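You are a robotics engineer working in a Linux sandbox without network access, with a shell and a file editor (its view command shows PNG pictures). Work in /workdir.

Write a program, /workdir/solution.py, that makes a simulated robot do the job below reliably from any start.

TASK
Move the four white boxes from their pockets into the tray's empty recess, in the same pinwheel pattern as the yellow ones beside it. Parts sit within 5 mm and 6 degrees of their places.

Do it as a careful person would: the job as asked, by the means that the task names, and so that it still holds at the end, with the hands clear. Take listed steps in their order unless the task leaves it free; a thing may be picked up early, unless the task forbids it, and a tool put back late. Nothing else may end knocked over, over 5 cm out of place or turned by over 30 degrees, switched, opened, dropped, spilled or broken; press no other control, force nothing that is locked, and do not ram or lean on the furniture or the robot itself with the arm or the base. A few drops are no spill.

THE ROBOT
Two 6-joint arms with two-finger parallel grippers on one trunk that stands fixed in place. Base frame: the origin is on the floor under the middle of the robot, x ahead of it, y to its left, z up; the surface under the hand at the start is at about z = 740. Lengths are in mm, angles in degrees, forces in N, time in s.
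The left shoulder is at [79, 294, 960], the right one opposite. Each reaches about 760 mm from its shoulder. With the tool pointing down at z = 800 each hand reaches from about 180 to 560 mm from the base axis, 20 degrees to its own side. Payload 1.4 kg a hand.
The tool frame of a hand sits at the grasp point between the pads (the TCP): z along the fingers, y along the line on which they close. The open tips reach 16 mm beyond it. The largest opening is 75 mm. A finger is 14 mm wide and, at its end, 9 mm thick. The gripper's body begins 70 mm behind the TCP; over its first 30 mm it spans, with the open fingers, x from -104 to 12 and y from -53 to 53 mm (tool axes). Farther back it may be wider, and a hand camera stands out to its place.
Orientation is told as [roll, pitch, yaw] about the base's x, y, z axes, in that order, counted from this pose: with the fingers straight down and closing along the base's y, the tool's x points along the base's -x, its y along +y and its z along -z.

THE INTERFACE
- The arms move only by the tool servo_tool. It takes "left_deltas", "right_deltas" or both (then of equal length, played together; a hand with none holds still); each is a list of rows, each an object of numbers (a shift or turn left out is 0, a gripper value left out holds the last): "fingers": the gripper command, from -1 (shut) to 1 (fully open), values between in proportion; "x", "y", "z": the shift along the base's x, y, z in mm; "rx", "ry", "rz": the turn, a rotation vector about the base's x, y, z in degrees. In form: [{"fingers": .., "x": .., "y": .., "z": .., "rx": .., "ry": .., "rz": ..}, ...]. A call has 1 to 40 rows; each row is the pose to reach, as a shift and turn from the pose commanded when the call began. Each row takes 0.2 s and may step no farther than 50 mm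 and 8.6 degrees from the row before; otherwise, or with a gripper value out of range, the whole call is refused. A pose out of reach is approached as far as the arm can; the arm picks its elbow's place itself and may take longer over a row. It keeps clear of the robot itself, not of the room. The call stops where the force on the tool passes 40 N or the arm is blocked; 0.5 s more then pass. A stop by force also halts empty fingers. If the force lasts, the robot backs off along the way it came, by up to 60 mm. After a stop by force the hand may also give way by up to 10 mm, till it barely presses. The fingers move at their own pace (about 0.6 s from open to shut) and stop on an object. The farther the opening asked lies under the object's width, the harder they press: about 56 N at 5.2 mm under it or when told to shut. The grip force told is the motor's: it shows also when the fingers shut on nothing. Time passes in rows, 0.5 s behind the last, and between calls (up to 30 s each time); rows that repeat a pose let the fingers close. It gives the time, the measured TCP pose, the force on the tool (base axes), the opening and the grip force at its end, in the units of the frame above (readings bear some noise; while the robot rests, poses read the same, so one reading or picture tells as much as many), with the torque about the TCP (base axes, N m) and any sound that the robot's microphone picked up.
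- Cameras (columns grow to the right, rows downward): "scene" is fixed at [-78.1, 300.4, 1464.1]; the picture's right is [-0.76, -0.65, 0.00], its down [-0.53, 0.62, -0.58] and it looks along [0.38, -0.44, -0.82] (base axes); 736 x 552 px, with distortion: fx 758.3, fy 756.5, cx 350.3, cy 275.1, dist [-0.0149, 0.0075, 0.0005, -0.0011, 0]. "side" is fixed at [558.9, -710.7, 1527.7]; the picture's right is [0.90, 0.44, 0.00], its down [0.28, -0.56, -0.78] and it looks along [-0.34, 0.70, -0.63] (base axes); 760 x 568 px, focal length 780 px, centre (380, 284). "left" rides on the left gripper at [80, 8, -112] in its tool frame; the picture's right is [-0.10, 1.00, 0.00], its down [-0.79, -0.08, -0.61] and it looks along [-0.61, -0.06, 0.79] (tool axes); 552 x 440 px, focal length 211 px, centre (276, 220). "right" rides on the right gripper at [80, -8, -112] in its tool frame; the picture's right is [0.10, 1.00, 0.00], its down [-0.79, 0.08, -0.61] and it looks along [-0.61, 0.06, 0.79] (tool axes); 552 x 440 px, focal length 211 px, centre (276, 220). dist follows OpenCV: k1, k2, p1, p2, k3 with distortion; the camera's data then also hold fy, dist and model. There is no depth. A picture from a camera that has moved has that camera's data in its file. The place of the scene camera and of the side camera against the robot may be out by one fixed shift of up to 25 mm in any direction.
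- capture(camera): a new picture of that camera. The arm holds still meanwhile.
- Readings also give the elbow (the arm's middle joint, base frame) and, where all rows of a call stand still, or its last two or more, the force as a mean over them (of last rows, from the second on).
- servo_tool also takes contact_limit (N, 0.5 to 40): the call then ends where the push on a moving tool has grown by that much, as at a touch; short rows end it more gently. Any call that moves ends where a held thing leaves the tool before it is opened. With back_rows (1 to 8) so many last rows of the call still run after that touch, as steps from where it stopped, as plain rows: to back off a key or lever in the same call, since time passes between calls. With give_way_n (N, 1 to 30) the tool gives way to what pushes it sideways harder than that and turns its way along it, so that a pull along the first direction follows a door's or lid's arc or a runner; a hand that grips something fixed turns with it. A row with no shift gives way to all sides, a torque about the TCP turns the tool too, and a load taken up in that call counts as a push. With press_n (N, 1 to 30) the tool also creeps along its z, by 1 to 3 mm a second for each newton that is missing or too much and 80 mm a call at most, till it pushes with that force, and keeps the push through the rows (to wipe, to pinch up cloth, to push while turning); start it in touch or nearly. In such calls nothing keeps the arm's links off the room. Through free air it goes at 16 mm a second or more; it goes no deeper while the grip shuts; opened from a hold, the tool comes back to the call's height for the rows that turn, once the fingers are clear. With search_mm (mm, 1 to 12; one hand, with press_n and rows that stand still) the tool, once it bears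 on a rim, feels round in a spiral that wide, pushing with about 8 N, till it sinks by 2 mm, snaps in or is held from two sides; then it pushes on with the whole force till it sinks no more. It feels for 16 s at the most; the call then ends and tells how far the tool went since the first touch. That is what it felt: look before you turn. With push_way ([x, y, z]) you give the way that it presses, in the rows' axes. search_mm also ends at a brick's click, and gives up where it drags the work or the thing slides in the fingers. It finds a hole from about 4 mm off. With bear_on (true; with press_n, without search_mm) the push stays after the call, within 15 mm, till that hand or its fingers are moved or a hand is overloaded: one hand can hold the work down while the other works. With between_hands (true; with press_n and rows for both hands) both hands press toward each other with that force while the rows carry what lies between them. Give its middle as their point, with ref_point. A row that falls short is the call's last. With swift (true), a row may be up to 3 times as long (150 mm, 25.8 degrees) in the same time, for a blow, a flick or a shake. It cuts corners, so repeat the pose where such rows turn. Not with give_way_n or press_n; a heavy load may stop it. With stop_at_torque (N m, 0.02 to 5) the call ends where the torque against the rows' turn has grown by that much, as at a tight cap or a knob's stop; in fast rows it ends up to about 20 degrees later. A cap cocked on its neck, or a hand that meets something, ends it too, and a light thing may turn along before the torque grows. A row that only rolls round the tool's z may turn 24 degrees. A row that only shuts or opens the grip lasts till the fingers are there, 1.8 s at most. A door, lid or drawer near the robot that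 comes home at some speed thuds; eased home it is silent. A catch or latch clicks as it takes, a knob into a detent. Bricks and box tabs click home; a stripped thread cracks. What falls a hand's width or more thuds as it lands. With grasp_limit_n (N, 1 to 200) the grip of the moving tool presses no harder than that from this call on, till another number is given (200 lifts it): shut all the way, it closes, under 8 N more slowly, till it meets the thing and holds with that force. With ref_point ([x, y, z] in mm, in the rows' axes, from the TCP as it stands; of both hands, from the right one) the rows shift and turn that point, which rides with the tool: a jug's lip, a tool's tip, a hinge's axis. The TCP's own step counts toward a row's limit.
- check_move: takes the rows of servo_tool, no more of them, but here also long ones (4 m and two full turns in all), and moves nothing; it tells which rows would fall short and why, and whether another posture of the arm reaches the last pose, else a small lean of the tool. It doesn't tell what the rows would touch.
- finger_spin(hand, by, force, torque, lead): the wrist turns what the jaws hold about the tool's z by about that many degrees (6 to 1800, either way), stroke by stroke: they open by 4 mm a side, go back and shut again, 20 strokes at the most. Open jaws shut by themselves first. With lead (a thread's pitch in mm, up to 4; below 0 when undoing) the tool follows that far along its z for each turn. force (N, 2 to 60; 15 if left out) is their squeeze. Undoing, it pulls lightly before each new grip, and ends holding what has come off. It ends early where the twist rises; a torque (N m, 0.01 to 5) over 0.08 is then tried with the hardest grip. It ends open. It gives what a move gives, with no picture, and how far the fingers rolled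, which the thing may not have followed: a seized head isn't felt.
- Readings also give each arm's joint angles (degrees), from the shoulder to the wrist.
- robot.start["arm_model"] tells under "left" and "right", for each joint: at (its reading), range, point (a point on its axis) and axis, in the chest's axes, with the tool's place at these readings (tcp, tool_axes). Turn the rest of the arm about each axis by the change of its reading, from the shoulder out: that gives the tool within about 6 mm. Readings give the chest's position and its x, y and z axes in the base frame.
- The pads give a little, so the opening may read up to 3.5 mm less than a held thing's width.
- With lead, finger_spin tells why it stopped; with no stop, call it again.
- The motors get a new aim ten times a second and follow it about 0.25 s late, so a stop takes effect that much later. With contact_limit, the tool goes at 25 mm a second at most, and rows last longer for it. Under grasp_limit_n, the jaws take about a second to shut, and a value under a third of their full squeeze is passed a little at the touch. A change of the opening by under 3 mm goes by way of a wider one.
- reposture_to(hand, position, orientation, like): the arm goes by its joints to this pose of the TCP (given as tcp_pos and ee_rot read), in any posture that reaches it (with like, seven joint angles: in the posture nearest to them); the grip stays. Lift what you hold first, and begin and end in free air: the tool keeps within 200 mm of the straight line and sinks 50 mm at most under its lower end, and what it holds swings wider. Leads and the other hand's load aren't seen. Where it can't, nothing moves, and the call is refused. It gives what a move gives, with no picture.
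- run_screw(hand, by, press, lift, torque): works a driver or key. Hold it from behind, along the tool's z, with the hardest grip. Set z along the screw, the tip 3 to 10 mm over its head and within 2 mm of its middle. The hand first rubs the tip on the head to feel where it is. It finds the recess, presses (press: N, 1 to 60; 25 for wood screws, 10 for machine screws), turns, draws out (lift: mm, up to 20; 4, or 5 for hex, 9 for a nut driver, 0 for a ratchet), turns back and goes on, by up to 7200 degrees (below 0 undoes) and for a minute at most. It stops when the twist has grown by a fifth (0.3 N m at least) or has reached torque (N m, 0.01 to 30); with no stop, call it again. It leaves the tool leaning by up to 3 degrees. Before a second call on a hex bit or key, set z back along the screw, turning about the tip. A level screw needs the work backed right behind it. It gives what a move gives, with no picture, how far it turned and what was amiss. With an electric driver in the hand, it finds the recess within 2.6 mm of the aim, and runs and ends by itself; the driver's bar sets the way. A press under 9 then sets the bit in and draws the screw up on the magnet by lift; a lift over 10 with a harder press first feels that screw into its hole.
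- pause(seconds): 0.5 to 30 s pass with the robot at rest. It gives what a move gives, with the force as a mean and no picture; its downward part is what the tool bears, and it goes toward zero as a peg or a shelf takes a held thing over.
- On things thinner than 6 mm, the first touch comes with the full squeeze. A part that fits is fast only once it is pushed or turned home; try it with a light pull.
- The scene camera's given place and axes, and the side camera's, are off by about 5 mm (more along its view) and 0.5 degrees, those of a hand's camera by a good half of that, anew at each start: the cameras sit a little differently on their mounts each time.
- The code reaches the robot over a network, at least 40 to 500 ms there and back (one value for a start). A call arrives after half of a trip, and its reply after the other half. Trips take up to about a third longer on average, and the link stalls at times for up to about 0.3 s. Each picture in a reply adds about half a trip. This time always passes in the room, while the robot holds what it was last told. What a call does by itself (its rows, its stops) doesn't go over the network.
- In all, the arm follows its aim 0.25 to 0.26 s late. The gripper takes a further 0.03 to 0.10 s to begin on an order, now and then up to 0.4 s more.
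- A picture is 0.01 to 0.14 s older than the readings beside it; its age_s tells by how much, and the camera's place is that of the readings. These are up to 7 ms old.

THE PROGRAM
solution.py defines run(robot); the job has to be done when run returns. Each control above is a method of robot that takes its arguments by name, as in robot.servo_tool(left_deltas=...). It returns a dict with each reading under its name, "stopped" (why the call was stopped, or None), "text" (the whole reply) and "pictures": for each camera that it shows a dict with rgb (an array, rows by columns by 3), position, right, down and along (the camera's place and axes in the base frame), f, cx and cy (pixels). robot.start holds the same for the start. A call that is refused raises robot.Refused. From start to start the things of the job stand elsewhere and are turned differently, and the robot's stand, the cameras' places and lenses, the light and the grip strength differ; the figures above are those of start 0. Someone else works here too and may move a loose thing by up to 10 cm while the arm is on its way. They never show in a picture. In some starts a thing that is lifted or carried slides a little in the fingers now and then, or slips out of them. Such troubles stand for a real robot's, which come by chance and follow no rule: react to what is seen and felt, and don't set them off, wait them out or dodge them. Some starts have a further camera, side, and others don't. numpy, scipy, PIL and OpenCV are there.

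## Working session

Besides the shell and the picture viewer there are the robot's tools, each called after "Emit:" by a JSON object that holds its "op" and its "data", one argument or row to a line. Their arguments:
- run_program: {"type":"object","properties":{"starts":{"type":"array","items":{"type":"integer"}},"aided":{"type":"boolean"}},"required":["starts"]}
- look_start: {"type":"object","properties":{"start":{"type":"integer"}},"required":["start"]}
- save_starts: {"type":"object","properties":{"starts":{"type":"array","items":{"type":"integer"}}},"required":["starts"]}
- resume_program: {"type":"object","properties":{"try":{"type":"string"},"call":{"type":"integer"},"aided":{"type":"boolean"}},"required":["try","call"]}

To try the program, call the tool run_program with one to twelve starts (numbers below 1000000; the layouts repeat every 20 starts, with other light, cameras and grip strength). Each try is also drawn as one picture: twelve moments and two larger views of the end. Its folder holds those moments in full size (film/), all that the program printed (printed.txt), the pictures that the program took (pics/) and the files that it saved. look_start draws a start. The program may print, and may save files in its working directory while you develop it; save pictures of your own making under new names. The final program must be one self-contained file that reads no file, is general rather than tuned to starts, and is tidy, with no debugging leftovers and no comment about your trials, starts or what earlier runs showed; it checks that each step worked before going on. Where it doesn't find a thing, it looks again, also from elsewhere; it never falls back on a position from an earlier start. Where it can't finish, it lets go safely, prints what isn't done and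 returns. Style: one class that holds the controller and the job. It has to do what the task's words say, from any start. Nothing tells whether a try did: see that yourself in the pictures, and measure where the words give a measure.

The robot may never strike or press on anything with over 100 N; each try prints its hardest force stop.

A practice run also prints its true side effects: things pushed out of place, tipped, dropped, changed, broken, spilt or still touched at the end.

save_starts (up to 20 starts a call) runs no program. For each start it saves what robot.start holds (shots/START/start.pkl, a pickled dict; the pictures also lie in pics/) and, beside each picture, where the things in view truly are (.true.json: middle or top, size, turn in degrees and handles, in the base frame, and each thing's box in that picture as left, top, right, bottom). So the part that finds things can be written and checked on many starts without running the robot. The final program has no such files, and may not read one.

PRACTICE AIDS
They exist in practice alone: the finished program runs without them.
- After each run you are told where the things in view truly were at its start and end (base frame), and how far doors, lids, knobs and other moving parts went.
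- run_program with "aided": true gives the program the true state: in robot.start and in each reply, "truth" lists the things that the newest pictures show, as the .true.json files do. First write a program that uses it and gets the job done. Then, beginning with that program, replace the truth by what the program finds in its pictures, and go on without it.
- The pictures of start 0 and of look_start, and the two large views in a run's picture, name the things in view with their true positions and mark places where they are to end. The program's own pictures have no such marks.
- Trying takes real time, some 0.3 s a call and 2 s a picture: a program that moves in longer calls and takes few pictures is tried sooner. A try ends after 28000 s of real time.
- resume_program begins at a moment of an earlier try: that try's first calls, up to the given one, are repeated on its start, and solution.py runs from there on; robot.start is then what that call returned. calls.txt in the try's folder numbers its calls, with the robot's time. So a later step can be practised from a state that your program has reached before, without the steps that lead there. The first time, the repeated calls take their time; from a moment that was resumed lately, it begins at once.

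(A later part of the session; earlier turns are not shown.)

Emit:
{"op": "run_program", "data": {
  "starts": [0,1,4,17],
  "aided": true
}}

```text
start 0: the program ran to its end; ended at 295 s after 157 calls; force stops 0; side effects: none; picture: runs/009_start0/film.png
truly, at the start (base frame, mm): pallet box middle [305.0, 162.0, 758.0], turned -90.0 degrees; pallet box middle [305.0, 110.0, 758.0], turned -90.0 degrees; pallet box middle [305.0, 58.0, 758.0], turned -90.0 degrees; pallet box middle [297.0, -88.0, 751.0], turned -116.0 degrees; steel roller middle [305.0, -158.0, 757.0], turned -90.0 degrees; pallet box middle [418.0, 203.0, 758.0], turned 90.0 degrees; pallet box middle [403.0, 160.0, 758.0], turned -180.0 degrees; pallet box middle [461.0, 188.0, 758.0], turned 0.0 degrees; steel roller middle [305.0, -206.0, 757.0], turned -90.0 degrees; pallet box middle [446.0, 146.0, 758.0], turned -90.0 degrees; pallet tray middle [377.0, 110.0, 767.0], turned -90.0 degrees; steel roller middle [429.0, -158.0, 757.0], turned -90.0 degrees; brake roller middle [305.0, -254.0, 757.0], turned -90.0 degrees; steel roller middle [429.0, -206.0, 757.0], turned -90.0 degrees; steel roller middle [305.0, -302.0, 757.0], turned -90.0 degrees; brake roller middle [429.0, -254.0, 757.0], turned -90.0 degrees
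truly, at the end (base frame, mm): pallet box middle [405.0, 30.0, 758.0], turned 0.0 degrees; pallet box middle [448.0, 19.0, 758.0], turned -90.0 degrees; pallet box middle [462.0, 62.0, 758.0], turned 0.0 degrees; pallet box middle [419.0, 73.0, 758.0], turned -91.0 degrees; steel roller middle [305.0, -302.0, 757.0], turned -90.0 degrees; brake roller middle [305.0, -254.0, 757.0], turned -90.0 degrees; steel roller middle [305.0, -206.0, 757.0], turned -90.0 degrees; brake roller middle [429.0, -254.0, 757.0], turned -90.0 degrees; steel roller middle [305.0, -158.0, 757.0], turned -90.0 degrees; pallet box middle [418.0, 203.0, 758.0], turned 90.0 degrees; steel roller middle [429.0, -206.0, 757.0], turned -90.0 degrees; pallet box middle [403.0, 160.0, 758.0], turned -180.0 degrees; pallet box middle [461.0, 188.0, 758.0], turned 0.0 degrees; steel roller middle [429.0, -158.0, 757.0], turned -90.0 degrees; pallet box middle [446.0, 146.0, 758.0], turned -90.0 degrees; pallet tray middle [377.0, 110.0, 767.0], turned -90.0 degrees
Done: the four white boxes sit in the recess.

start 1: the program ran to its end; ended at 248 s after 161 calls; force stops 0; side effects: none; picture: runs/009_start1/film.png
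truly, at the start (base frame, mm): pallet box middle [305.0, 62.0, 758.0], turned -90.0 degrees; pallet box middle [305.0, 10.0, 758.0], turned -90.0 degrees; pallet box middle [305.0, -42.0, 758.0], turned -90.0 degrees; pallet box middle [261.0, -181.0, 751.0], turned 63.0 degrees; pallet box middle [418.0, 103.0, 758.0], turned 90.0 degrees; pallet box middle [403.0, 60.0, 758.0], turned -180.0 degrees; steel roller middle [305.0, -258.0, 757.0], turned -90.0 degrees; pallet tray middle [377.0, 10.0, 767.0], turned -90.0 degrees; pallet box middle [461.0, 88.0, 758.0], turned 0.0 degrees; pallet box middle [446.0, 45.0, 758.0], turned -90.0 degrees; steel roller middle [305.0, -306.0, 757.0], turned -90.0 degrees; steel roller middle [429.0, -258.0, 757.0], turned -90.0 degrees; steel roller middle [429.0, -306.0, 757.0], turned -90.0 degrees; brake roller middle [305.0, -354.0, 757.0], turned -90.0 degrees; brake roller middle [429.0, -354.0, 757.0], turned -90.0 degrees; steel roller middle [305.0, -402.0, 757.0], turned -90.0 degrees
truly, at the end (base frame, mm): pallet box middle [460.0, -38.0, 758.0], turned 180.0 degrees; pallet box middle [416.0, -27.0, 758.0], turned -90.0 degrees; pallet box middle [402.0, -69.0, 758.0], turned 180.0 degrees; pallet box middle [444.0, -82.0, 758.0], turned 90.0 degrees; brake roller middle [305.0, -354.0, 757.0], turned -90.0 degrees; steel roller middle [305.0, -306.0, 757.0], turned -90.0 degrees; steel roller middle [305.0, -402.0, 757.0], turned -90.0 degrees; steel roller middle [305.0, -258.0, 757.0], turned -90.0 degrees; brake roller middle [429.0, -354.0, 757.0], turned -90.0 degrees; steel roller middle [429.0, -306.0, 757.0], turned -90.0 degrees; steel roller middle [429.0, -258.0, 757.0], turned -90.0 degrees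; pallet box middle [418.0, 103.0, 758.0], turned 90.0 degrees; pallet box middle [403.0, 60.0, 758.0], turned 180.0 degrees; pallet box middle [460.0, 88.0, 758.0], turned 0.0 degrees; pallet box middle [446.0, 45.0, 758.0], turned -90.0 degrees; pallet tray middle [377.0, 10.0, 767.0], turned -90.0 degrees
Done: the four white boxes sit in the recess.

start 4: the program ran to its end; ended at 310 s after 172 calls; force stops 0; side effects: none; picture: runs/009_start4/film.png
truly, at the start (base frame, mm): pallet box middle [405.0, 12.0, 758.0], turned -90.0 degrees; pallet box middle [405.0, -40.0, 758.0], turned -90.0 degrees; pallet box middle [405.0, -92.0, 758.0], turned -90.0 degrees; pallet box middle [405.0, -144.0, 758.0], turned -90.0 degrees; steel roller middle [405.0, -308.0, 757.0], turned -90.0 degrees; steel roller middle [405.0, -356.0, 757.0], turned -90.0 degrees; brake roller middle [405.0, -404.0, 757.0], turned -90.0 degrees; steel roller middle [529.0, -308.0, 757.0], turned -90.0 degrees; steel roller middle [405.0, -452.0, 757.0], turned -90.0 degrees; steel roller middle [529.0, -356.0, 757.0], turned -90.0 degrees; pallet tray middle [477.0, -40.0, 767.0], turned -90.0 degrees; brake roller middle [529.0, -404.0, 757.0], turned -90.0 degrees; pallet box middle [503.0, 10.0, 758.0], turned -180.0 degrees; pallet box middle [518.0, 53.0, 758.0], turned 90.0 degrees; pallet box middle [546.0, -5.0, 758.0], turned -90.0 degrees; pallet box middle [561.0, 38.0, 758.0], turned 0.0 degrees
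truly, at the end (base frame, mm): pallet box middle [519.0, -77.0, 758.0], turned -89.0 degrees; pallet box middle [506.0, -120.0, 758.0], turned -180.0 degrees; pallet box middle [548.0, -131.0, 758.0], turned -90.0 degrees; pallet box middle [562.0, -88.0, 758.0], turned -180.0 degrees; steel roller middle [405.0, -356.0, 757.0], turned -90.0 degrees; steel roller middle [405.0, -308.0, 757.0], turned -90.0 degrees; brake roller middle [405.0, -404.0, 757.0], turned -90.0 degrees; steel roller middle [405.0, -452.0, 757.0], turned -90.0 degrees; steel roller middle [529.0, -356.0, 757.0], turned -90.0 degrees; steel roller middle [529.0, -308.0, 757.0], turned -90.0 degrees; brake roller middle [529.0, -404.0, 757.0], turned -90.0 degrees; pallet box middle [518.0, 53.0, 758.0], turned 90.0 degrees; pallet tray middle [477.0, -40.0, 767.0], turned -90.0 degrees
Done: the four white boxes sit in the recess.

start 17: the program ran to its end; ended at 244 s after 155 calls; force stops 0; side effects: none; picture: runs/009_start17/film.png
truly, at the start (base frame, mm): pallet box middle [305.0, 112.0, 758.0], turned -90.0 degrees; pallet box middle [305.0, 60.0, 758.0], turned -90.0 degrees; pallet box middle [305.0, 8.0, 758.0], turned -90.0 degrees; pallet box middle [305.0, -44.0, 758.0], turned -90.0 degrees; steel roller middle [305.0, -208.0, 757.0], turned -90.0 degrees; pallet box middle [403.0, 110.0, 758.0], turned -180.0 degrees; pallet box middle [418.0, 153.0, 758.0], turned 90.0 degrees; pallet tray middle [377.0, 60.0, 767.0], turned -90.0 degrees; steel roller middle [305.0, -256.0, 757.0], turned -90.0 degrees; pallet box middle [446.0, 96.0, 758.0], turned -90.0 degrees; pallet box middle [461.0, 138.0, 758.0], turned 0.0 degrees; steel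 roller middle [429.0, -208.0, 757.0], turned -90.0 degrees; brake roller middle [305.0, -304.0, 757.0], turned -90.0 degrees; steel roller middle [429.0, -256.0, 757.0], turned -90.0 degrees; brake roller middle [429.0, -304.0, 757.0], turned -90.0 degrees; steel roller middle [305.0, -352.0, 757.0], turned -90.0 degrees
truly, at the end (base frame, mm): pallet box middle [420.0, 23.0, 758.0], turned -90.0 degrees; pallet box middle [405.0, -20.0, 758.0], turned 0.0 degrees; pallet box middle [448.0, -31.0, 758.0], turned -90.0 degrees; pallet box middle [462.0, 12.0, 758.0], turned 0.0 degrees; steel roller middle [305.0, -352.0, 757.0], turned -90.0 degrees; brake roller middle [305.0, -304.0, 757.0], turned -90.0 degrees; steel roller middle [305.0, -256.0, 757.0], turned -90.0 degrees; steel roller middle [305.0, -208.0, 757.0], turned -90.0 degrees; brake roller middle [429.0, -304.0, 757.0], turned -90.0 degrees; steel roller middle [429.0, -256.0, 757.0], turned -90.0 degrees; steel roller middle [429.0, -208.0, 757.0], turned -90.0 degrees; pallet box middle [418.0, 153.0, 758.0], turned 90.0 degrees; pallet box middle [403.0, 110.0, 758.0], turned -180.0 degrees; pallet box middle [461.0, 138.0, 758.0], turned 0.0 degrees; pallet box middle [446.0, 96.0, 758.0], turned -90.0 degrees; pallet tray middle [377.0, 60.0, 767.0], turned -90.0 degrees
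Done: the four white boxes sit in the recess.
```

```bash
cd /workdir && ls runs/009_start0 && cat runs/009_start0/printed.txt | head; grep -v -e " look" -e " mv " runs/009_start0/trace.txt | cut -c1-190 | head -150
```

```text
calls.txt
film
film.png
log.pkl
pics
printed.txt
solution.py
trace.txt
Done: the four white boxes sit in the recess.
  1 SURVEY
  3 new [-71.4 -51.9 18.1 -0.0 -0.2 0.2] 0.96 70 true [-72 -52 18] -90.0 0
  3 new [-71.4 0.3 18.2 -0.1 -0.3 0.5] 1.00 73 true [-72 0 18] -90.0 0
  3 new [-71.5 52.9 18.2 0.0 -0.3 0.1] 0.85 74 true [-72 52 18] -90.0 0
  3 new [ -79.1 -199.1 11.2 0.2 0.6 154.6] 0.94 87 true [ -80 -198 11] -116.0 0
  3 PLAN
  3 plan left box [-71.4 -51.9 18.1 -0.0 -0.2 0.2] slot [ 83.8 -50.0 18.0 0.0 0.0 -90.0] grip [ -0.0 -4.2 15.3 0.0 -15.0 90.0] 56.0 back 0.0 0.0 1.1 9.6s
  3 PICK
  6 box [ -72.8 -53.2 17.8 0.6 -0.1 -179.5] 0.80 64 true [-72 -52 18] -90.0 0
  8 box [-72.5 -52.5 18.5 0.8 -0.1 179.3] 0.88 70 true [-72 -52 18] -90.0 0
  9 box [-72.5 -52.6 18.4 1.0 0.0 179.4] 0.89 71 true [-72 -52 18] -90.0 0
 11 box [-72.4 -52.0 18.4 0.4 -0.6 179.7] 0.89 71 true [-72 -52 18] -90.0 0
 13 box [-71.9 -52.9 18.0 -0.5 -0.2 179.6] 0.91 42 true [-71 -52 18] -90.0 0
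 14 PLACE
 16 held [ 78.9 -60.2 64.1 0.2 1.3 -90.9] 0.92 65 [ 0.2 0.2 1.2 -0.1 -0.4 0.0] strain [0.0 0.0 0.0] true [ 79 -60 63] -1.0 1
 18 held [ 81.7 -54.7 49.5 0.7 0.6 -89.5] 0.89 63 [ 0.4 0.1 1.3 0.0 -0.8 -0.0] strain [-1.7 0.8 -0.9] true [ 82 -54 48] 1.0 0
 20 held [ 79.9 -53.3 28.7 -0.3 0.1 -90.1] 0.96 69 [ 0.3 -0.0 1.4 -0.0 -0.6 0.0] strain [-1.7 0.1 -1.5] true [ 80 -53 28] 0.0 1
 22 held [ 79.8 -53.2 19.5 -0.8 -0.2 -90.1] 0.94 44 [ 0.1 0.1 1.5 0.0 -0.2 0.0] strain [-1.9 -0.4 -5.5] true [ 80 -53 19] 0.0 1
 24 held [ 80.3 -53.3 19.3 0.2 -0.2 -90.0] 0.98 46 [ 0.1 -0.2 1.2 0.0 -0.4 -0.0] strain [-2.0 -0.8 -9.3] true [ 80 -53 19] 0.0 0
 26 held [ 79.7 -53.7 19.9 -0.1 -0.1 -90.0] 0.87 41 [ 0.1 0.1 2.1 -0.0 -0.0 0.0] strain [ -1.6 -0.4 -12.7] true [ 81 -53 19] 1.0 0
 28 held [ 83.5 -52.1 19.6 0.0 -0.3 -90.3] 1.00 45 [ 0.2 0.1 1.8 0.0 -0.3 -0.0] strain [ 0.9 3.3 -12.9] true [ 84 -52 19] 0.0 0
 30 held [ 84.5 -51.8 19.7 -0.5 -0.8 -90.4] 0.98 45 [ 0.2 0.1 1.4 0.0 -0.0 0.0] strain [ 3.4 7.8 -13.1] true [ 85 -52 19] 0.0 1
 30 RELEASE
 34 box [ 85.0 -51.7 18.5 2.0 0.5 -89.3] 0.91 73 true [ 84 -52 18] 0.0 0
 34 SURVEY
 34 PLAN
 34 plan left box [-71.4 0.3 18.2 -0.1 -0.3 0.5] slot [ 69.2 -93.0 18.0 0.0 0.0 180.0] grip [ -0.0 -4.2 15.3 0.0 -15.0 90.0] 56.0 back 0.0 0.0 1.1 6.0s
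 34 PICK
 36 box [ -72.7 -1.7 17.6 0.1 0.7 -178.8] 0.85 68 true [-72 0 18] -90.0 0
 38 box [ -72.7 -1.7 17.6 0.5 -0.6 -179.5] 0.89 71 true [-72 0 18] -90.0 0
 39 box [ -72.7 -1.6 17.6 0.5 -0.7 -179.8] 0.86 69 true [-72 0 18] -90.0 0
 41 box [ -72.3 -0.3 18.3 0.4 -0.1 -179.4] 0.84 67 true [-72 0 18] -90.0 0
 43 box [ -72.2 -0.9 18.3 0.2 -0.2 -179.9] 0.96 43 true [-72 -1 19] -90.0 0
 44 PLACE
 46 held [ 65.4 -103.7 57.2 0.6 0.1 179.2] 0.99 72 [-0.7 -0.7 -2.5 -0.5 0.1 0.1] strain [0.0 0.0 0.0] true [ 65 -103 57] -91.0 1
 48 held [ 64.9 -98.0 50.9 -1.4 -0.1 179.6] 0.85 62 [-0.3 0.3 -1.9 1.2 -0.0 0.0] strain [ 0.7 -0.2 -2.2] true [ 64 -98 51] -90.0 1
 50 held [ 66.6 -98.9 29.1 0.4 0.4 180.0] 0.87 52 [-0.6 0.0 -3.1 0.4 0.0 0.0] strain [-1.2 -0.1 -4.2] true [ 66 -99 28] -90.0 1
 52 held [ 62.8 -90.4 22.7 0.4 -0.3 180.0] 0.88 52 [-0.0 -0.4 -1.9 0.3 0.0 0.0] strain [1.4 2.1 3.2] true [ 62 -90 22] -90.0 0
 54 held [ 62.9 -89.8 24.1 1.5 -0.6 179.9] 0.88 51 [ 0.0 -0.3 -1.5 -0.3 0.1 0.1] strain [3.4 4.9 2.5] true [ 62 -90 23] -90.0 1
 56 held [ 64.9 -90.1 25.8 0.8 -0.1 179.7] 0.89 51 [-0.3 -0.2 -2.3 0.4 0.0 0.0] strain [3.3 8.2 0.2] true [ 64 -90 25] -90.0 1
 58 held [ 69.1 -90.0 20.7 0.1 0.7 179.9] 0.98 44 [-0.2 0.1 -1.8 0.5 0.0 0.0] strain [-0.1 8.6 -4.4] true [ 68 -90 20] -90.0 1
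 60 held [ 69.0 -90.1 19.8 -0.3 0.7 179.9] 0.96 43 [ 0.1 0.0 -2.1 0.8 -0.0 -0.0] strain [-3.2 8.8 -8.6] true [ 68 -90 19] -90.0 1
 62 held [ 69.0 -90.3 19.6 -0.2 0.7 -180.0] 0.93 42 [-0.1 0.1 -2.1 0.7 -0.0 0.0] strain [ -6.7 9.2 -12.9] true [ 68 -90 19] -90.0 1
 64 held [ 69.1 -90.2 19.5 -0.2 0.1 179.9] 0.96 43 [ 0.0 0.0 -2.2 1.2 -0.0 -0.0] strain [ -3.0 8.9 -12.4] true [ 69 -90 19] -90.0 1
 66 held [ 69.5 -90.1 19.4 -0.9 -0.6 -179.8] 0.87 39 [ 0.0 0.0 -1.6 1.7 -0.0 -0.1] strain [ -0.1 8.7 -11.9] true [ 69 -90 19] -90.0 0
 66 RELEASE
 70 box [ 69.6 -92.8 17.6 -0.1 0.2 -179.0] 0.97 58 true [ 70 -91 18] -89.0 0
 70 box [ 84.3 -49.5 18.1 0.1 0.7 -89.9] 0.93 64 true [ 84 -48 18] 0.0 0
 70 SURVEY
 70 PLAN
 70 plan left box [-71.5 52.9 18.2 0.0 -0.3 0.1] slot [ 26.2 -78.5 18.0 0.0 0.0 90.0] grip [ 0.0 4.2 15.3 0.0 -15.0 -90.0] 56.0 back 0.0 0.0 1.1 3.4s
 70 PICK
 72 box [-72.5 51.6 18.2 -0.5 0.3 0.5] 0.82 66 true [-72 52 18] -90.0 0
 74 box [-72.5 50.8 17.9 -1.0 0.2 0.8] 0.80 64 true [-72 52 18] -90.0 0
 75 box [-72.5 50.5 17.8 -0.8 0.3 0.9] 0.80 64 true [-72 52 18] -90.0 0
 77 box [-72.4 49.8 17.8 -1.5 -0.4 0.2] 0.88 70 true [-72 52 18] -90.0 0
 79 box [-72.5 50.3 18.4 -0.7 0.0 0.4] 0.86 37 true [-73 52 19] -90.0 0
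 80 PLACE
 82 held [ 24.2 -72.2 59.9 1.6 -1.9 89.4] 0.81 56 [ 0.2 0.2 0.3 0.1 0.7 -0.1] strain [0.0 0.0 0.0] true [ 24 -72 59] -1.0 3
 84 held [ 22.5 -73.2 44.6 -1.3 -1.0 90.3] 0.82 56 [ 0.6 0.4 0.8 0.1 -1.0 -0.1] strain [ 0.1 -0.4 3.1] true [ 21 -73 44] 0.0 1
 86 held [ 21.9 -79.1 32.0 1.5 0.7 90.1] 0.94 65 [ 0.5 -0.7 -0.4 0.0 1.3 -0.0] strain [-0.1 1.9 -1.7] true [ 21 -79 31] 0.0 3
 88 held [ 28.4 -74.3 27.2 1.2 -0.0 89.9] 0.93 64 [ 0.6 -0.3 -0.3 0.1 1.4 -0.0] strain [3.2 1.2 0.1] true [ 27 -74 27] 0.0 2
 90 held [ 29.6 -74.3 26.1 0.8 0.1 89.7] 0.94 65 [ 0.7 -0.1 -0.4 0.0 1.4 -0.0] strain [5.4 0.9 0.9] true [ 29 -74 26] 0.0 2
 92 held [ 29.6 -73.8 25.2 0.8 0.1 89.7] 0.96 66 [ 0.7 -0.2 -0.4 0.0 1.4 -0.0] strain [ 9.0 -0.0 1.7] true [ 29 -73 25] 0.0 2
 94 held [ 28.3 -74.4 19.9 1.0 -0.2 89.8] 0.93 41 [ 0.1 -0.2 0.5 0.0 2.3 -0.0] strain [10.2 0.9 -1.8] true [ 29 -73 19] 0.0 1
 96 held [ 28.8 -73.6 19.3 0.4 -0.0 90.0] 0.96 43 [ 0.1 0.0 0.2 0.0 2.4 -0.0] strain [ 9.4 -0.1 -5.8] true [ 29 -73 18] 0.0 0
 98 held [ 28.7 -73.6 19.4 0.3 -0.0 90.0] 1.00 45 [-0.0 0.1 0.2 0.0 2.5 -0.0] strain [ 9.5 -0.6 -9.5] true [ 29 -74 18] 0.0 0
100 held [ 28.7 -74.3 19.7 -0.3 -1.0 90.1] 1.00 45 [-0.0 0.3 0.2 0.0 2.2 0.0] strain [10.6 -6.7 -9.9] true [ 29 -74 19] 0.0 1
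102 held [ 29.6 -79.1 19.0 -0.8 -0.6 90.2] 0.91 42 [ 0.2 -0.1 -0.6 -0.0 1.7 0.0] strain [ 9.7 -9.4 -9.8] true [ 29 -80 19] 0.0 1
102 RELEASE
106 box [ 28.9 -79.7 18.6 -1.6 -0.4 90.6] 0.88 60 true [ 28 -79 18] 0.0 0
106 box [ 85.1 -49.5 18.3 1.2 -0.1 -89.8] 1.00 31 true [ 84 -48 18] 0.0 0
106 box [ 72.2 -91.3 18.2 -0.2 0.6 -179.5] 1.00 40 true [ 71 -91 18] -90.0 0
106 SURVEY
106 PLAN
106 plan left box [ -79.1 -199.1 11.2 0.2 0.6 154.6] slot [ 19.8 -35.5 23.0 0.0 0.0 0.0] grip [ 0.0 4.2 15.3 0.0 -15.0 -90.0] 56.0 back 21.0 1.1 0.0 1.6s
106 PICK
108 box [ -81.2 -199.0 11.5 0.4 -0.4 -26.0] 0.93 78 true [ -80 -198 11] -116.0 0
110 box [ -81.2 -198.9 11.1 -0.3 -0.2 -26.4] 0.92 77 true [ -80 -198 11] -116.0 0
111 box [ -81.3 -199.0 10.9 -0.4 -0.3 -26.4] 0.93 78 true [ -80 -198 11] -116.0 0
113 box [ -80.9 -198.7 10.4 -1.1 0.6 -25.6] 0.96 81 true [ -80 -198 11] -116.0 0
115 box [ -81.1 -198.8 10.3 -0.9 0.5 -25.5] 0.92 77 true [ -80 -198 11] -116.0 0
117 box [ -81.0 -198.8 10.5 -1.2 0.4 -25.9] 0.98 82 true [ -80 -198 11] -116.0 0
119 box [ -80.8 -198.7 10.5 -1.4 0.4 -25.6] 0.87 73 true [ -80 -198 11] -116.0 0
121 box [ -82.4 -196.8 11.0 -0.4 0.2 -25.0] 0.94 49 true [ -82 -196 11] -115.0 0
122 PLACE
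124 held [ 18.4 -39.7 69.9 -0.6 -1.8 0.1] 0.85 63 [ 0.1 -0.9 -0.8 0.4 -0.0 0.0] strain [0.0 0.0 0.0] true [ 18 -40 69] -90.0 1
126 held [ 19.0 -31.4 46.1 0.1 0.2 0.3] 0.92 68 [-0.2 -1.1 -1.1 0.4 0.0 0.0] strain [ 0.4 -1.7 1.4] true [ 19 -31 45] -90.0 1
128 held [ 21.2 -32.0 29.5 -0.4 0.1 -0.1] 0.79 59 [-0.1 -0.9 -0.8 -0.2 0.0 0.0] strain [-0.9 -1.5 0.3] true [ 21 -32 28] -90.0 1
130 held [ 19.8 -37.4 25.4 -0.3 0.5 -0.0] 0.83 62 [-0.1 -0.8 -0.8 -0.2 0.0 0.0] strain [-0.3 -4.3 3.7] true [ 20 -37 25] -90.0 1
132 held [ 19.4 -37.6 25.3 0.8 -0.1 0.4] 0.89 67 [-0.0 -1.0 -1.1 -0.2 0.0 0.0] strain [ 0.4 -7.6 3.6] true [ 19 -37 25] -90.0 2
134 held [ 19.4 -37.4 23.1 0.7 -0.2 0.3] 0.81 61 [-0.1 -0.9 -1.1 -0.3 0.0 0.0] strain [ 0.8 -7.7 1.2] true [ 19 -37 22] -90.0 2
134 RELEASE
138 box [ 21.4 -37.0 22.5 -0.1 1.2 3.6] 0.71 60 true [ 21 -37 21] -90.0 5
138 box [ 28.4 -81.4 18.3 -0.1 0.2 90.0] 1.00 38 true [ 28 -80 18] 0.0 0
138 box [ 84.6 -48.5 18.5 0.4 0.3 -88.7] 1.00 62 true [ 84 -48 18] 0.0 0
138 box [ 71.7 -92.8 18.0 0.2 -0.4 -179.7] 1.00 32 true [ 71 -91 18] -90.0 0
138 SURVEY
138 push left axis 0 box [ 21.4 -37.0 22.5 -0.1 1.2 3.6] way [-11.0 4.4 23.3 0.0 -15.0 -90.0] 0.0
138 PUSH_HOME
141 box [ 20.5 -37.2 22.4 -0.1 1.3 3.3] 0.81 68 true [ 21 -37 21] -90.0 5
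143 box [ 20.1 -36.6 22.8 0.1 1.6 3.2] 0.80 67 true [ 21 -37 21] -90.0 5
144 box [ 20.2 -36.6 22.8 0.2 1.5 3.4] 0.81 68 true [ 21 -37 21] -90.0 5
146 box [ 20.2 -36.2 22.5 0.1 1.7 2.9] 0.86 69 true [ 21 -37 21] -90.0 5
153 box [ 42.8 -38.3 18.0 -0.1 0.1 -0.9] 0.97 71 true [ 42 -37 18] -91.0 0
153 box [ 28.4 -81.9 18.0 0.1 -0.1 89.4] 1.00 42 true [ 28 -80 18] 0.0 0
153 box [ 85.4 -49.1 18.3 0.2 0.0 -90.4] 0.97 72 true [ 85 -48 18] 0.0 0
153 box [ 71.7 -92.8 18.2 0.1 0.1 180.0] 1.00 46 true [ 71 -91 18] -90.0 0
153 SURVEY
153 INSPECT
156 box [ 85.3 -48.4 17.7 0.8 -0.3 -90.8] 0.91 58 true [ 85 -48 18] 0.0 0
156 box [ 71.5 -91.8 17.5 -0.6 0.3 179.8] 1.00 58 true [ 71 -91 18] -90.0 0
156 box [ 28.2 -80.5 17.3 -0.6 -0.6 90.5] 0.93 63 true [ 28 -80 18] 0.0 0
156 box [ 42.2 -37.6 18.0 -0.1 -0.2 -0.9] 0.92 46 true [ 42 -37 18] -91.0 0
```

View /workdir/runs/009_start0/film.png

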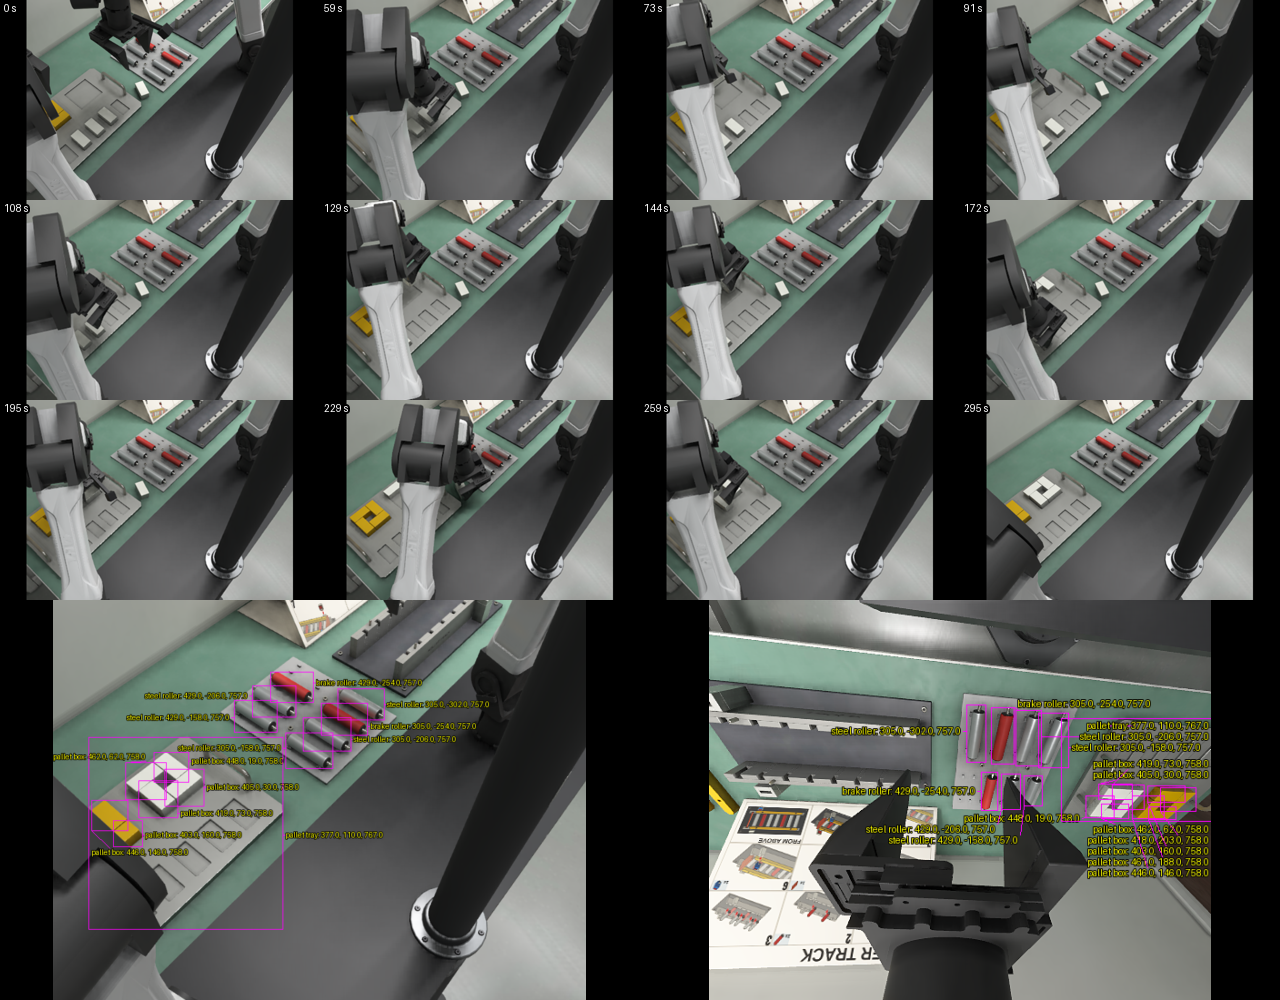

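Emit:
{"op": "run_program", "data": {
  "starts": [102,103,105,106,107,108,109,110],
  "aided": true
}}

```text
start 102: the program ran to its end; ended at 1757 s after 698 calls; force stops 0; side effects: none; picture: runs/010_start102/film.png
truly, at the start (base frame, mm): pallet box middle [305.0, 112.0, 758.0], turned -90.0 degrees; pallet box middle [305.0, 60.0, 758.0], turned -90.0 degrees; pallet box middle [219.0, 36.0, 751.0], turned 3.0 degrees; pallet box middle [278.0, -148.0, 751.0], turned 154.0 degrees; pallet box middle [418.0, 153.0, 758.0], turned 90.0 degrees; pallet box middle [403.0, 110.0, 758.0], turned -180.0 degrees; pallet box middle [461.0, 138.0, 758.0], turned 0.0 degrees; pallet box middle [446.0, 96.0, 758.0], turned -90.0 degrees; pallet tray middle [377.0, 60.0, 767.0], turned -90.0 degrees; steel roller middle [305.0, -208.0, 757.0], turned -90.0 degrees; steel roller middle [305.0, -256.0, 757.0], turned -90.0 degrees; steel roller middle [429.0, -208.0, 757.0], turned -90.0 degrees; brake roller middle [305.0, -304.0, 757.0], turned -90.0 degrees; steel roller middle [429.0, -256.0, 757.0], turned -90.0 degrees; steel roller middle [305.0, -352.0, 757.0], turned -90.0 degrees; brake roller middle [429.0, -304.0, 757.0], turned -90.0 degrees
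truly, at the end (base frame, mm): pallet box middle [462.0, 9.0, 758.0], turned 0.0 degrees; pallet box middle [383.0, -14.0, 765.0], turned 1.0 degrees; pallet box middle [342.0, 4.0, 762.0], turned -23.0 degrees; pallet box middle [446.0, -34.0, 758.0], turned -90.0 degrees; steel roller middle [305.0, -352.0, 757.0], turned -90.0 degrees; brake roller middle [305.0, -304.0, 757.0], turned -90.0 degrees; steel roller middle [305.0, -256.0, 757.0], turned -90.0 degrees; steel roller middle [305.0, -208.0, 757.0], turned -90.0 degrees; brake roller middle [429.0, -304.0, 757.0], turned -90.0 degrees; steel roller middle [429.0, -256.0, 757.0], turned -90.0 degrees; steel roller middle [429.0, -208.0, 757.0], turned -90.0 degrees; pallet box middle [418.0, 153.0, 758.0], turned 90.0 degrees; pallet box middle [403.0, 110.0, 758.0], turned -180.0 degrees; pallet box middle [461.0, 138.0, 758.0], turned 0.0 degrees; pallet box middle [446.0, 95.0, 758.0], turned -90.0 degrees; pallet tray middle [377.0, 60.0, 767.0], turned -90.0 degrees
Setback: the box does not go down into its place
While getting clear: the hand is held up
Setback: the fingers did not get down beside the box
Setback: the box is not where it was
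Setback: the hand is held up
Setback: the box is not where it was
Setback: the hand is held up
Setback: the hand is held up
Setback: the hand is held up
Setback: the fingers did not close on the box
Setback: the box is not where it was
Setback: the box is not where it was
Setback: the hand is held up
Setback: the box is not where it was
Setback: the hand is held up
Setback: the box is not where it was
Setback: the fingers did not close on the box
Setback: the box has turned in the fingers
Not done: 2 of the four places in the recess are not seen to be filled.

start 103: the program ran to its end; ended at 273 s after 169 calls; force stops 0; side effects: none; picture: runs/010_start103/film.png
truly, at the start (base frame, mm): pallet box middle [355.0, 62.0, 758.0], turned -90.0 degrees; pallet box middle [355.0, 10.0, 758.0], turned -90.0 degrees; pallet box middle [355.0, -42.0, 758.0], turned -90.0 degrees; pallet box middle [355.0, -94.0, 758.0], turned -90.0 degrees; steel roller middle [355.0, -258.0, 757.0], turned -90.0 degrees; steel roller middle [355.0, -306.0, 757.0], turned -90.0 degrees; steel roller middle [479.0, -258.0, 757.0], turned -90.0 degrees; pallet box middle [453.0, 60.0, 758.0], turned -180.0 degrees; pallet box middle [468.0, 103.0, 758.0], turned 90.0 degrees; brake roller middle [355.0, -354.0, 757.0], turned -90.0 degrees; steel roller middle [479.0, -306.0, 757.0], turned -90.0 degrees; pallet tray middle [427.0, 10.0, 767.0], turned -90.0 degrees; pallet box middle [496.0, 45.0, 758.0], turned -90.0 degrees; pallet box middle [511.0, 88.0, 758.0], turned 0.0 degrees; brake roller middle [479.0, -354.0, 757.0], turned -90.0 degrees; steel roller middle [355.0, -402.0, 757.0], turned -90.0 degrees
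truly, at the end (base frame, mm): pallet box middle [470.0, -26.0, 758.0], turned -89.0 degrees; pallet box middle [456.0, -70.0, 758.0], turned 180.0 degrees; pallet box middle [498.0, -81.0, 758.0], turned -90.0 degrees; pallet box middle [512.0, -38.0, 758.0], turned -180.0 degrees; brake roller middle [355.0, -354.0, 757.0], turned -90.0 degrees; steel roller middle [355.0, -306.0, 757.0], turned -90.0 degrees; steel roller middle [355.0, -402.0, 757.0], turned -90.0 degrees; steel roller middle [355.0, -258.0, 757.0], turned -90.0 degrees; brake roller middle [479.0, -354.0, 757.0], turned -90.0 degrees; steel roller middle [479.0, -306.0, 757.0], turned -90.0 degrees; steel roller middle [479.0, -258.0, 757.0], turned -90.0 degrees; pallet box middle [468.0, 103.0, 758.0], turned 90.0 degrees; pallet box middle [453.0, 60.0, 758.0], turned -180.0 degrees; pallet box middle [511.0, 88.0, 758.0], turned 0.0 degrees; pallet box middle [496.0, 45.0, 758.0], turned -90.0 degrees; pallet tray middle [427.0, 10.0, 767.0], turned -90.0 degrees
Done: the four white boxes sit in the recess.

start 105: the program ran to its end; ended at 274 s after 173 calls; force stops 0; side effects: none; picture: runs/010_start105/film.png
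truly, at the start (base frame, mm): pallet box middle [405.0, 12.0, 758.0], turned -90.0 degrees; pallet box middle [405.0, -40.0, 758.0], turned -90.0 degrees; pallet box middle [405.0, -92.0, 758.0], turned -90.0 degrees; pallet box middle [356.0, -209.0, 751.0], turned 48.0 degrees; steel roller middle [405.0, -308.0, 757.0], turned -90.0 degrees; steel roller middle [405.0, -356.0, 757.0], turned -90.0 degrees; brake roller middle [405.0, -404.0, 757.0], turned -90.0 degrees; steel roller middle [529.0, -308.0, 757.0], turned -90.0 degrees; pallet tray middle [477.0, -40.0, 767.0], turned -90.0 degrees; pallet box middle [503.0, 10.0, 758.0], turned -180.0 degrees; steel roller middle [405.0, -452.0, 757.0], turned -90.0 degrees; steel roller middle [529.0, -356.0, 757.0], turned -90.0 degrees; pallet box middle [518.0, 53.0, 758.0], turned 90.0 degrees; brake roller middle [529.0, -404.0, 757.0], turned -90.0 degrees; pallet box middle [546.0, -5.0, 758.0], turned -90.0 degrees; pallet box middle [561.0, 38.0, 758.0], turned 0.0 degrees
truly, at the end (base frame, mm): pallet box middle [506.0, -119.0, 758.0], turned 179.0 degrees; pallet box middle [548.0, -131.0, 758.0], turned -90.0 degrees; pallet box middle [562.0, -88.0, 758.0], turned -180.0 degrees; pallet box middle [520.0, -77.0, 758.0], turned 90.0 degrees; steel roller middle [405.0, -308.0, 757.0], turned -90.0 degrees; steel roller middle [405.0, -356.0, 757.0], turned -90.0 degrees; brake roller middle [405.0, -404.0, 757.0], turned -90.0 degrees; steel roller middle [405.0, -452.0, 757.0], turned -90.0 degrees; steel roller middle [529.0, -308.0, 757.0], turned -90.0 degrees; steel roller middle [529.0, -356.0, 757.0], turned -90.0 degrees; brake roller middle [529.0, -404.0, 757.0], turned -90.0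 degrees; pallet tray middle [477.0, -40.0, 767.0], turned -90.0 degrees; pallet box middle [518.0, 53.0, 758.0], turned 90.0 degrees
Setback: the hand is held up
While getting clear: the arm stopped: stopped in row 3 (right hand): the arm was blocked; the commanded pose is now the measured one
Setback: the arm stopped: stopped in row 3 (right hand): the arm was blocked (hand on something outside); the commanded pose is now the measured one
Setback: the hand is held up
Done: the four white boxes sit in the recess.

start 106: the program ran to its end; ended at 233 s after 136 calls; force stops 0; side effects: none; picture: runs/010_start106/film.png
truly, at the start (base frame, mm): pallet box middle [455.0, 12.0, 758.0], turned -90.0 degrees; pallet box middle [455.0, -40.0, 758.0], turned -90.0 degrees; pallet box middle [455.0, -92.0, 758.0], turned -90.0 degrees; pallet box middle [384.0, -121.0, 751.0], turned 179.0 degrees; steel roller middle [455.0, -308.0, 757.0], turned -90.0 degrees; steel roller middle [455.0, -356.0, 757.0], turned -90.0 degrees; pallet tray middle [527.0, -40.0, 767.0], turned -90.0 degrees; pallet box middle [553.0, 10.0, 758.0], turned -180.0 degrees; pallet box middle [568.0, 53.0, 758.0], turned 90.0 degrees; brake roller middle [455.0, -404.0, 757.0], turned -90.0 degrees; steel roller middle [579.0, -308.0, 757.0], turned -90.0 degrees; pallet box middle [596.0, -5.0, 758.0], turned -90.0 degrees; pallet box middle [611.0, 38.0, 758.0], turned 0.0 degrees; steel roller middle [579.0, -356.0, 757.0], turned -90.0 degrees; steel roller middle [455.0, -452.0, 757.0], turned -90.0 degrees; brake roller middle [579.0, -404.0, 757.0], turned -90.0 degrees
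truly, at the end (base frame, mm): pallet box middle [596.0, -131.0, 758.0], turned -89.0 degrees; pallet box middle [552.0, -116.0, 758.0], turned 0.0 degrees; pallet box middle [566.0, -74.0, 758.0], turned -90.0 degrees; pallet box middle [612.0, -88.0, 758.0], turned -180.0 degrees; steel roller middle [455.0, -356.0, 757.0], turned -90.0 degrees; brake roller middle [455.0, -404.0, 757.0], turned -90.0 degrees; steel roller middle [455.0, -308.0, 757.0], turned -90.0 degrees; steel roller middle [455.0, -452.0, 757.0], turned -90.0 degrees; steel roller middle [579.0, -356.0, 757.0], turned -90.0 degrees; brake roller middle [579.0, -404.0, 757.0], turned -90.0 degrees; steel roller middle [579.0, -308.0, 757.0], turned -90.0 degrees
Done: the four white boxes sit in the recess.

start 107: the program ran to its end; ended at 535 s after 287 calls; force stops 0; side effects: none; picture: runs/010_start107/film.png
truly, at the start (base frame, mm): pallet box middle [305.0, 12.0, 758.0], turned -90.0 degrees; pallet box middle [237.0, -35.0, 751.0], turned -4.0 degrees; pallet box middle [305.0, -92.0, 758.0], turned -90.0 degrees; pallet box middle [257.0, -243.0, 751.0], turned 60.0 degrees; steel roller middle [305.0, -308.0, 757.0], turned -90.0 degrees; steel roller middle [305.0, -356.0, 757.0], turned -90.0 degrees; pallet box middle [403.0, 10.0, 758.0], turned 180.0 degrees; steel roller middle [429.0, -308.0, 757.0], turned -90.0 degrees; brake roller middle [305.0, -404.0, 757.0], turned -90.0 degrees; pallet box middle [418.0, 53.0, 758.0], turned 90.0 degrees; pallet tray middle [377.0, -40.0, 767.0], turned -90.0 degrees; steel roller middle [429.0, -356.0, 757.0], turned -90.0 degrees; pallet box middle [446.0, -5.0, 758.0], turned -90.0 degrees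; pallet box middle [461.0, 38.0, 758.0], turned 0.0 degrees; steel roller middle [305.0, -452.0, 757.0], turned -90.0 degrees; brake roller middle [429.0, -404.0, 757.0], turned -90.0 degrees
truly, at the end (base frame, mm): pallet box middle [447.0, -125.0, 758.0], turned -90.0 degrees; pallet box middle [363.0, -37.0, 762.0], turned 15.0 degrees; pallet box middle [445.0, -80.0, 758.0], turned 103.0 degrees; pallet box middle [403.0, -116.0, 758.0], turned 0.0 degrees; steel roller middle [305.0, -356.0, 757.0], turned -90.0 degrees; brake roller middle [305.0, -404.0, 757.0], turned -90.0 degrees; steel roller middle [305.0, -308.0, 757.0], turned -90.0 degrees; steel roller middle [305.0, -452.0, 757.0], turned -90.0 degrees; steel roller middle [429.0, -356.0, 757.0], turned -90.0 degrees; brake roller middle [429.0, -404.0, 757.0], turned -90.0 degrees; steel roller middle [429.0, -308.0, 757.0], turned -90.0 degrees; pallet box middle [418.0, 53.0, 758.0], turned 90.0 degrees; pallet tray middle [377.0, -40.0, 767.0], turned -90.0 degrees; pallet box middle [461.0, 38.0, 758.0], turned 0.0 degrees; pallet box middle [403.0, 10.0, 758.0], turned -180.0 degrees
Setback: the box does not go down into its place
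Setback: the box does not go down into its place
Setback: the box slipped out of the fingers
Setback: the hand is held up
Setback: no way to take a box to a free place
Setback: no way to take a box to a free place
Setback: no way to take a box to a free place
Setback: no way to take a box to a free place
Setback: no way to take a box to a free place
Setback: no way to take a box to a free place
Setback: no way to take a box to a free place
Setback: no way to take a box to a free place
Setback: no way to take a box to a free place
Setback: no way to take a box to a free place
Setback: no way to take a box to a free place
Setback: no way to take a box to a free place
Setback: no way to take a box to a free place
Setback: no way to take a box to a free place
Setback: no way to take a box to a free place
Setback: no way to take a box to a free place
Setback: no way to take a box to a free place
Not done: 1 of the four places in the recess are not seen to be filled.

start 108: the program ran to its end; ended at 950 s after 837 calls; force stops 0; side effects: none; picture: runs/010_start108/film.png
truly, at the start (base frame, mm): pallet box middle [305.0, 12.0, 758.0], turned -90.0 degrees; pallet box middle [230.0, -17.0, 751.0], turned -12.0 degrees; pallet box middle [305.0, -92.0, 758.0], turned -90.0 degrees; pallet box middle [305.0, -144.0, 758.0], turned -90.0 degrees; steel roller middle [305.0, -308.0, 757.0], turned -90.0 degrees; steel roller middle [429.0, -308.0, 757.0], turned -90.0 degrees; steel roller middle [305.0, -356.0, 757.0], turned -90.0 degrees; steel roller middle [429.0, -356.0, 757.0], turned -90.0 degrees; pallet tray middle [377.0, -40.0, 767.0], turned -90.0 degrees; pallet box middle [403.0, 10.0, 758.0], turned 180.0 degrees; pallet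 box middle [418.0, 53.0, 758.0], turned 90.0 degrees; brake roller middle [305.0, -404.0, 757.0], turned -90.0 degrees; brake roller middle [429.0, -404.0, 757.0], turned -90.0 degrees; pallet box middle [446.0, -5.0, 758.0], turned -90.0 degrees; pallet box middle [461.0, 38.0, 758.0], turned 0.0 degrees; steel roller middle [305.0, -452.0, 757.0], turned -90.0 degrees
truly, at the end (base frame, mm): pallet box middle [305.0, 12.0, 758.0], turned -90.0 degrees; pallet box middle [430.0, -116.0, 758.0], turned 0.0 degrees; pallet box middle [418.0, -74.0, 758.0], turned -90.0 degrees; pallet box middle [461.0, -88.0, 758.0], turned 179.0 degrees; steel roller middle [305.0, -356.0, 757.0], turned -90.0 degrees; steel roller middle [305.0, -308.0, 757.0], turned -90.0 degrees; brake roller middle [305.0, -404.0, 757.0], turned -90.0 degrees; steel roller middle [305.0, -452.0, 757.0], turned -90.0 degrees; steel roller middle [429.0, -356.0, 757.0], turned -90.0 degrees; steel roller middle [429.0, -308.0, 757.0], turned -90.0 degrees; brake roller middle [429.0, -404.0, 757.0], turned -90.0 degrees; pallet tray middle [377.0, -40.0, 767.0], turned -90.0 degrees; pallet box middle [418.0, 53.0, 758.0], turned 90.0 degrees; pallet box middle [404.0, 10.0, 758.0], turned -180.0 degrees; pallet box middle [461.0, 39.0, 758.0], turned 0.0 degrees; pallet box middle [446.0, -4.0, 758.0], turned -90.0 degrees
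Setback: the box does not go down into its place
Setback: the hand is held up
Setback: the box has turned in the fingers
Not done: 2 of the four places in the recess are not seen to be filled.

start 109: the program ran to its end; ended at 336 s after 197 calls; force stops 0; side effects: none; picture: runs/010_start109/film.png
truly, at the start (base frame, mm): pallet box middle [227.0, -9.0, 751.0], turned -6.0 degrees; pallet box middle [305.0, -90.0, 758.0], turned -90.0 degrees; pallet box middle [305.0, -142.0, 758.0], turned -90.0 degrees; pallet box middle [227.0, -191.0, 751.0], turned 147.0 degrees; pallet box middle [403.0, -40.0, 758.0], turned -180.0 degrees; pallet box middle [418.0, 3.0, 758.0], turned 90.0 degrees; pallet tray middle [377.0, -90.0, 767.0], turned -90.0 degrees; steel roller middle [305.0, -358.0, 757.0], turned -90.0 degrees; pallet box middle [446.0, -55.0, 758.0], turned -90.0 degrees; pallet box middle [461.0, -12.0, 758.0], turned 0.0 degrees; steel roller middle [305.0, -406.0, 757.0], turned -90.0 degrees; steel roller middle [429.0, -358.0, 757.0], turned -90.0 degrees; steel roller middle [429.0, -406.0, 757.0], turned -90.0 degrees; brake roller middle [305.0, -454.0, 757.0], turned -90.0 degrees; brake roller middle [429.0, -454.0, 757.0], turned -90.0 degrees; steel roller middle [305.0, -502.0, 757.0], turned -90.0 degrees
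truly, at the end (base frame, mm): pallet box middle [419.0, -126.0, 758.0], turned 92.0 degrees; pallet box middle [462.0, -138.0, 758.0], turned 0.0 degrees; pallet box middle [406.0, -170.0, 758.0], turned 180.0 degrees; pallet box middle [448.0, -181.0, 758.0], turned -90.0 degrees; steel roller middle [305.0, -358.0, 757.0], turned -90.0 degrees; steel roller middle [305.0, -406.0, 757.0], turned -90.0 degrees; brake roller middle [305.0, -454.0, 757.0], turned -90.0 degrees; steel roller middle [305.0, -502.0, 757.0], turned -90.0 degrees; steel roller middle [429.0, -358.0, 757.0], turned -90.0 degrees; steel roller middle [429.0, -406.0, 757.0], turned -90.0 degrees; brake roller middle [429.0, -454.0, 757.0], turned -90.0 degrees; pallet tray middle [377.0, -90.0, 767.0], turned -90.0 degrees; pallet box middle [403.0, -40.0, 758.0], turned -180.0 degrees; pallet box middle [446.0, -55.0, 758.0], turned -90.0 degrees; pallet box middle [418.0, 3.0, 758.0], turned 90.0 degrees
Setback: the box slipped out of the fingers
Setback: the box is not where it was
Done: the four white boxes sit in the recess.

start 110: the program ran to its end; ended at 863 s after 795 calls; force stops 0; side effects: none; picture: runs/010_start110/film.png
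truly, at the start (base frame, mm): pallet box middle [355.0, -38.0, 758.0], turned -90.0 degrees; pallet box middle [355.0, -90.0, 758.0], turned -90.0 degrees; pallet box middle [355.0, -142.0, 758.0], turned -90.0 degrees; pallet box middle [355.0, -194.0, 758.0], turned -90.0 degrees; steel roller middle [355.0, -358.0, 757.0], turned -90.0 degrees; pallet box middle [468.0, 3.0, 758.0], turned 90.0 degrees; pallet box middle [453.0, -40.0, 758.0], turned -180.0 degrees; steel roller middle [355.0, -406.0, 757.0], turned -90.0 degrees; pallet tray middle [427.0, -90.0, 767.0], turned -90.0 degrees; brake roller middle [355.0, -454.0, 757.0], turned -90.0 degrees; pallet box middle [511.0, -12.0, 758.0], turned 0.0 degrees; steel roller middle [479.0, -358.0, 757.0], turned -90.0 degrees; pallet box middle [496.0, -55.0, 758.0], turned -90.0 degrees; steel roller middle [479.0, -406.0, 757.0], turned -90.0 degrees; steel roller middle [355.0, -502.0, 757.0], turned -90.0 degrees; brake roller middle [479.0, -454.0, 757.0], turned -90.0 degrees
truly, at the end (base frame, mm): pallet box middle [355.0, -38.0, 758.0], turned -90.0 degrees; pallet box middle [484.0, -142.0, 758.0], turned 0.0 degrees; pallet box middle [496.0, -184.0, 758.0], turned -90.0 degrees; pallet box middle [452.0, -170.0, 758.0], turned 0.0 degrees; steel roller middle [355.0, -358.0, 757.0], turned -90.0 degrees; steel roller middle [355.0, -406.0, 757.0], turned -90.0 degrees; brake roller middle [355.0, -454.0, 757.0], turned -90.0 degrees; steel roller middle [355.0, -502.0, 757.0], turned -90.0 degrees; steel roller middle [479.0, -358.0, 757.0], turned -90.0 degrees; steel roller middle [479.0, -406.0, 757.0], turned -90.0 degrees; brake roller middle [479.0, -454.0, 757.0], turned -90.0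 degrees; pallet tray middle [427.0, -90.0, 767.0], turned -90.0 degrees; pallet box middle [468.0, 2.0, 758.0], turned 90.0 degrees; pallet box middle [453.0, -41.0, 758.0], turned 180.0 degrees; pallet box middle [496.0, -55.0, 758.0], turned -90.0 degrees; pallet box middle [511.0, -12.0, 758.0], turned 0.0 degrees
Not done: 2 of the four places in the recess are not seen to be filled.
```

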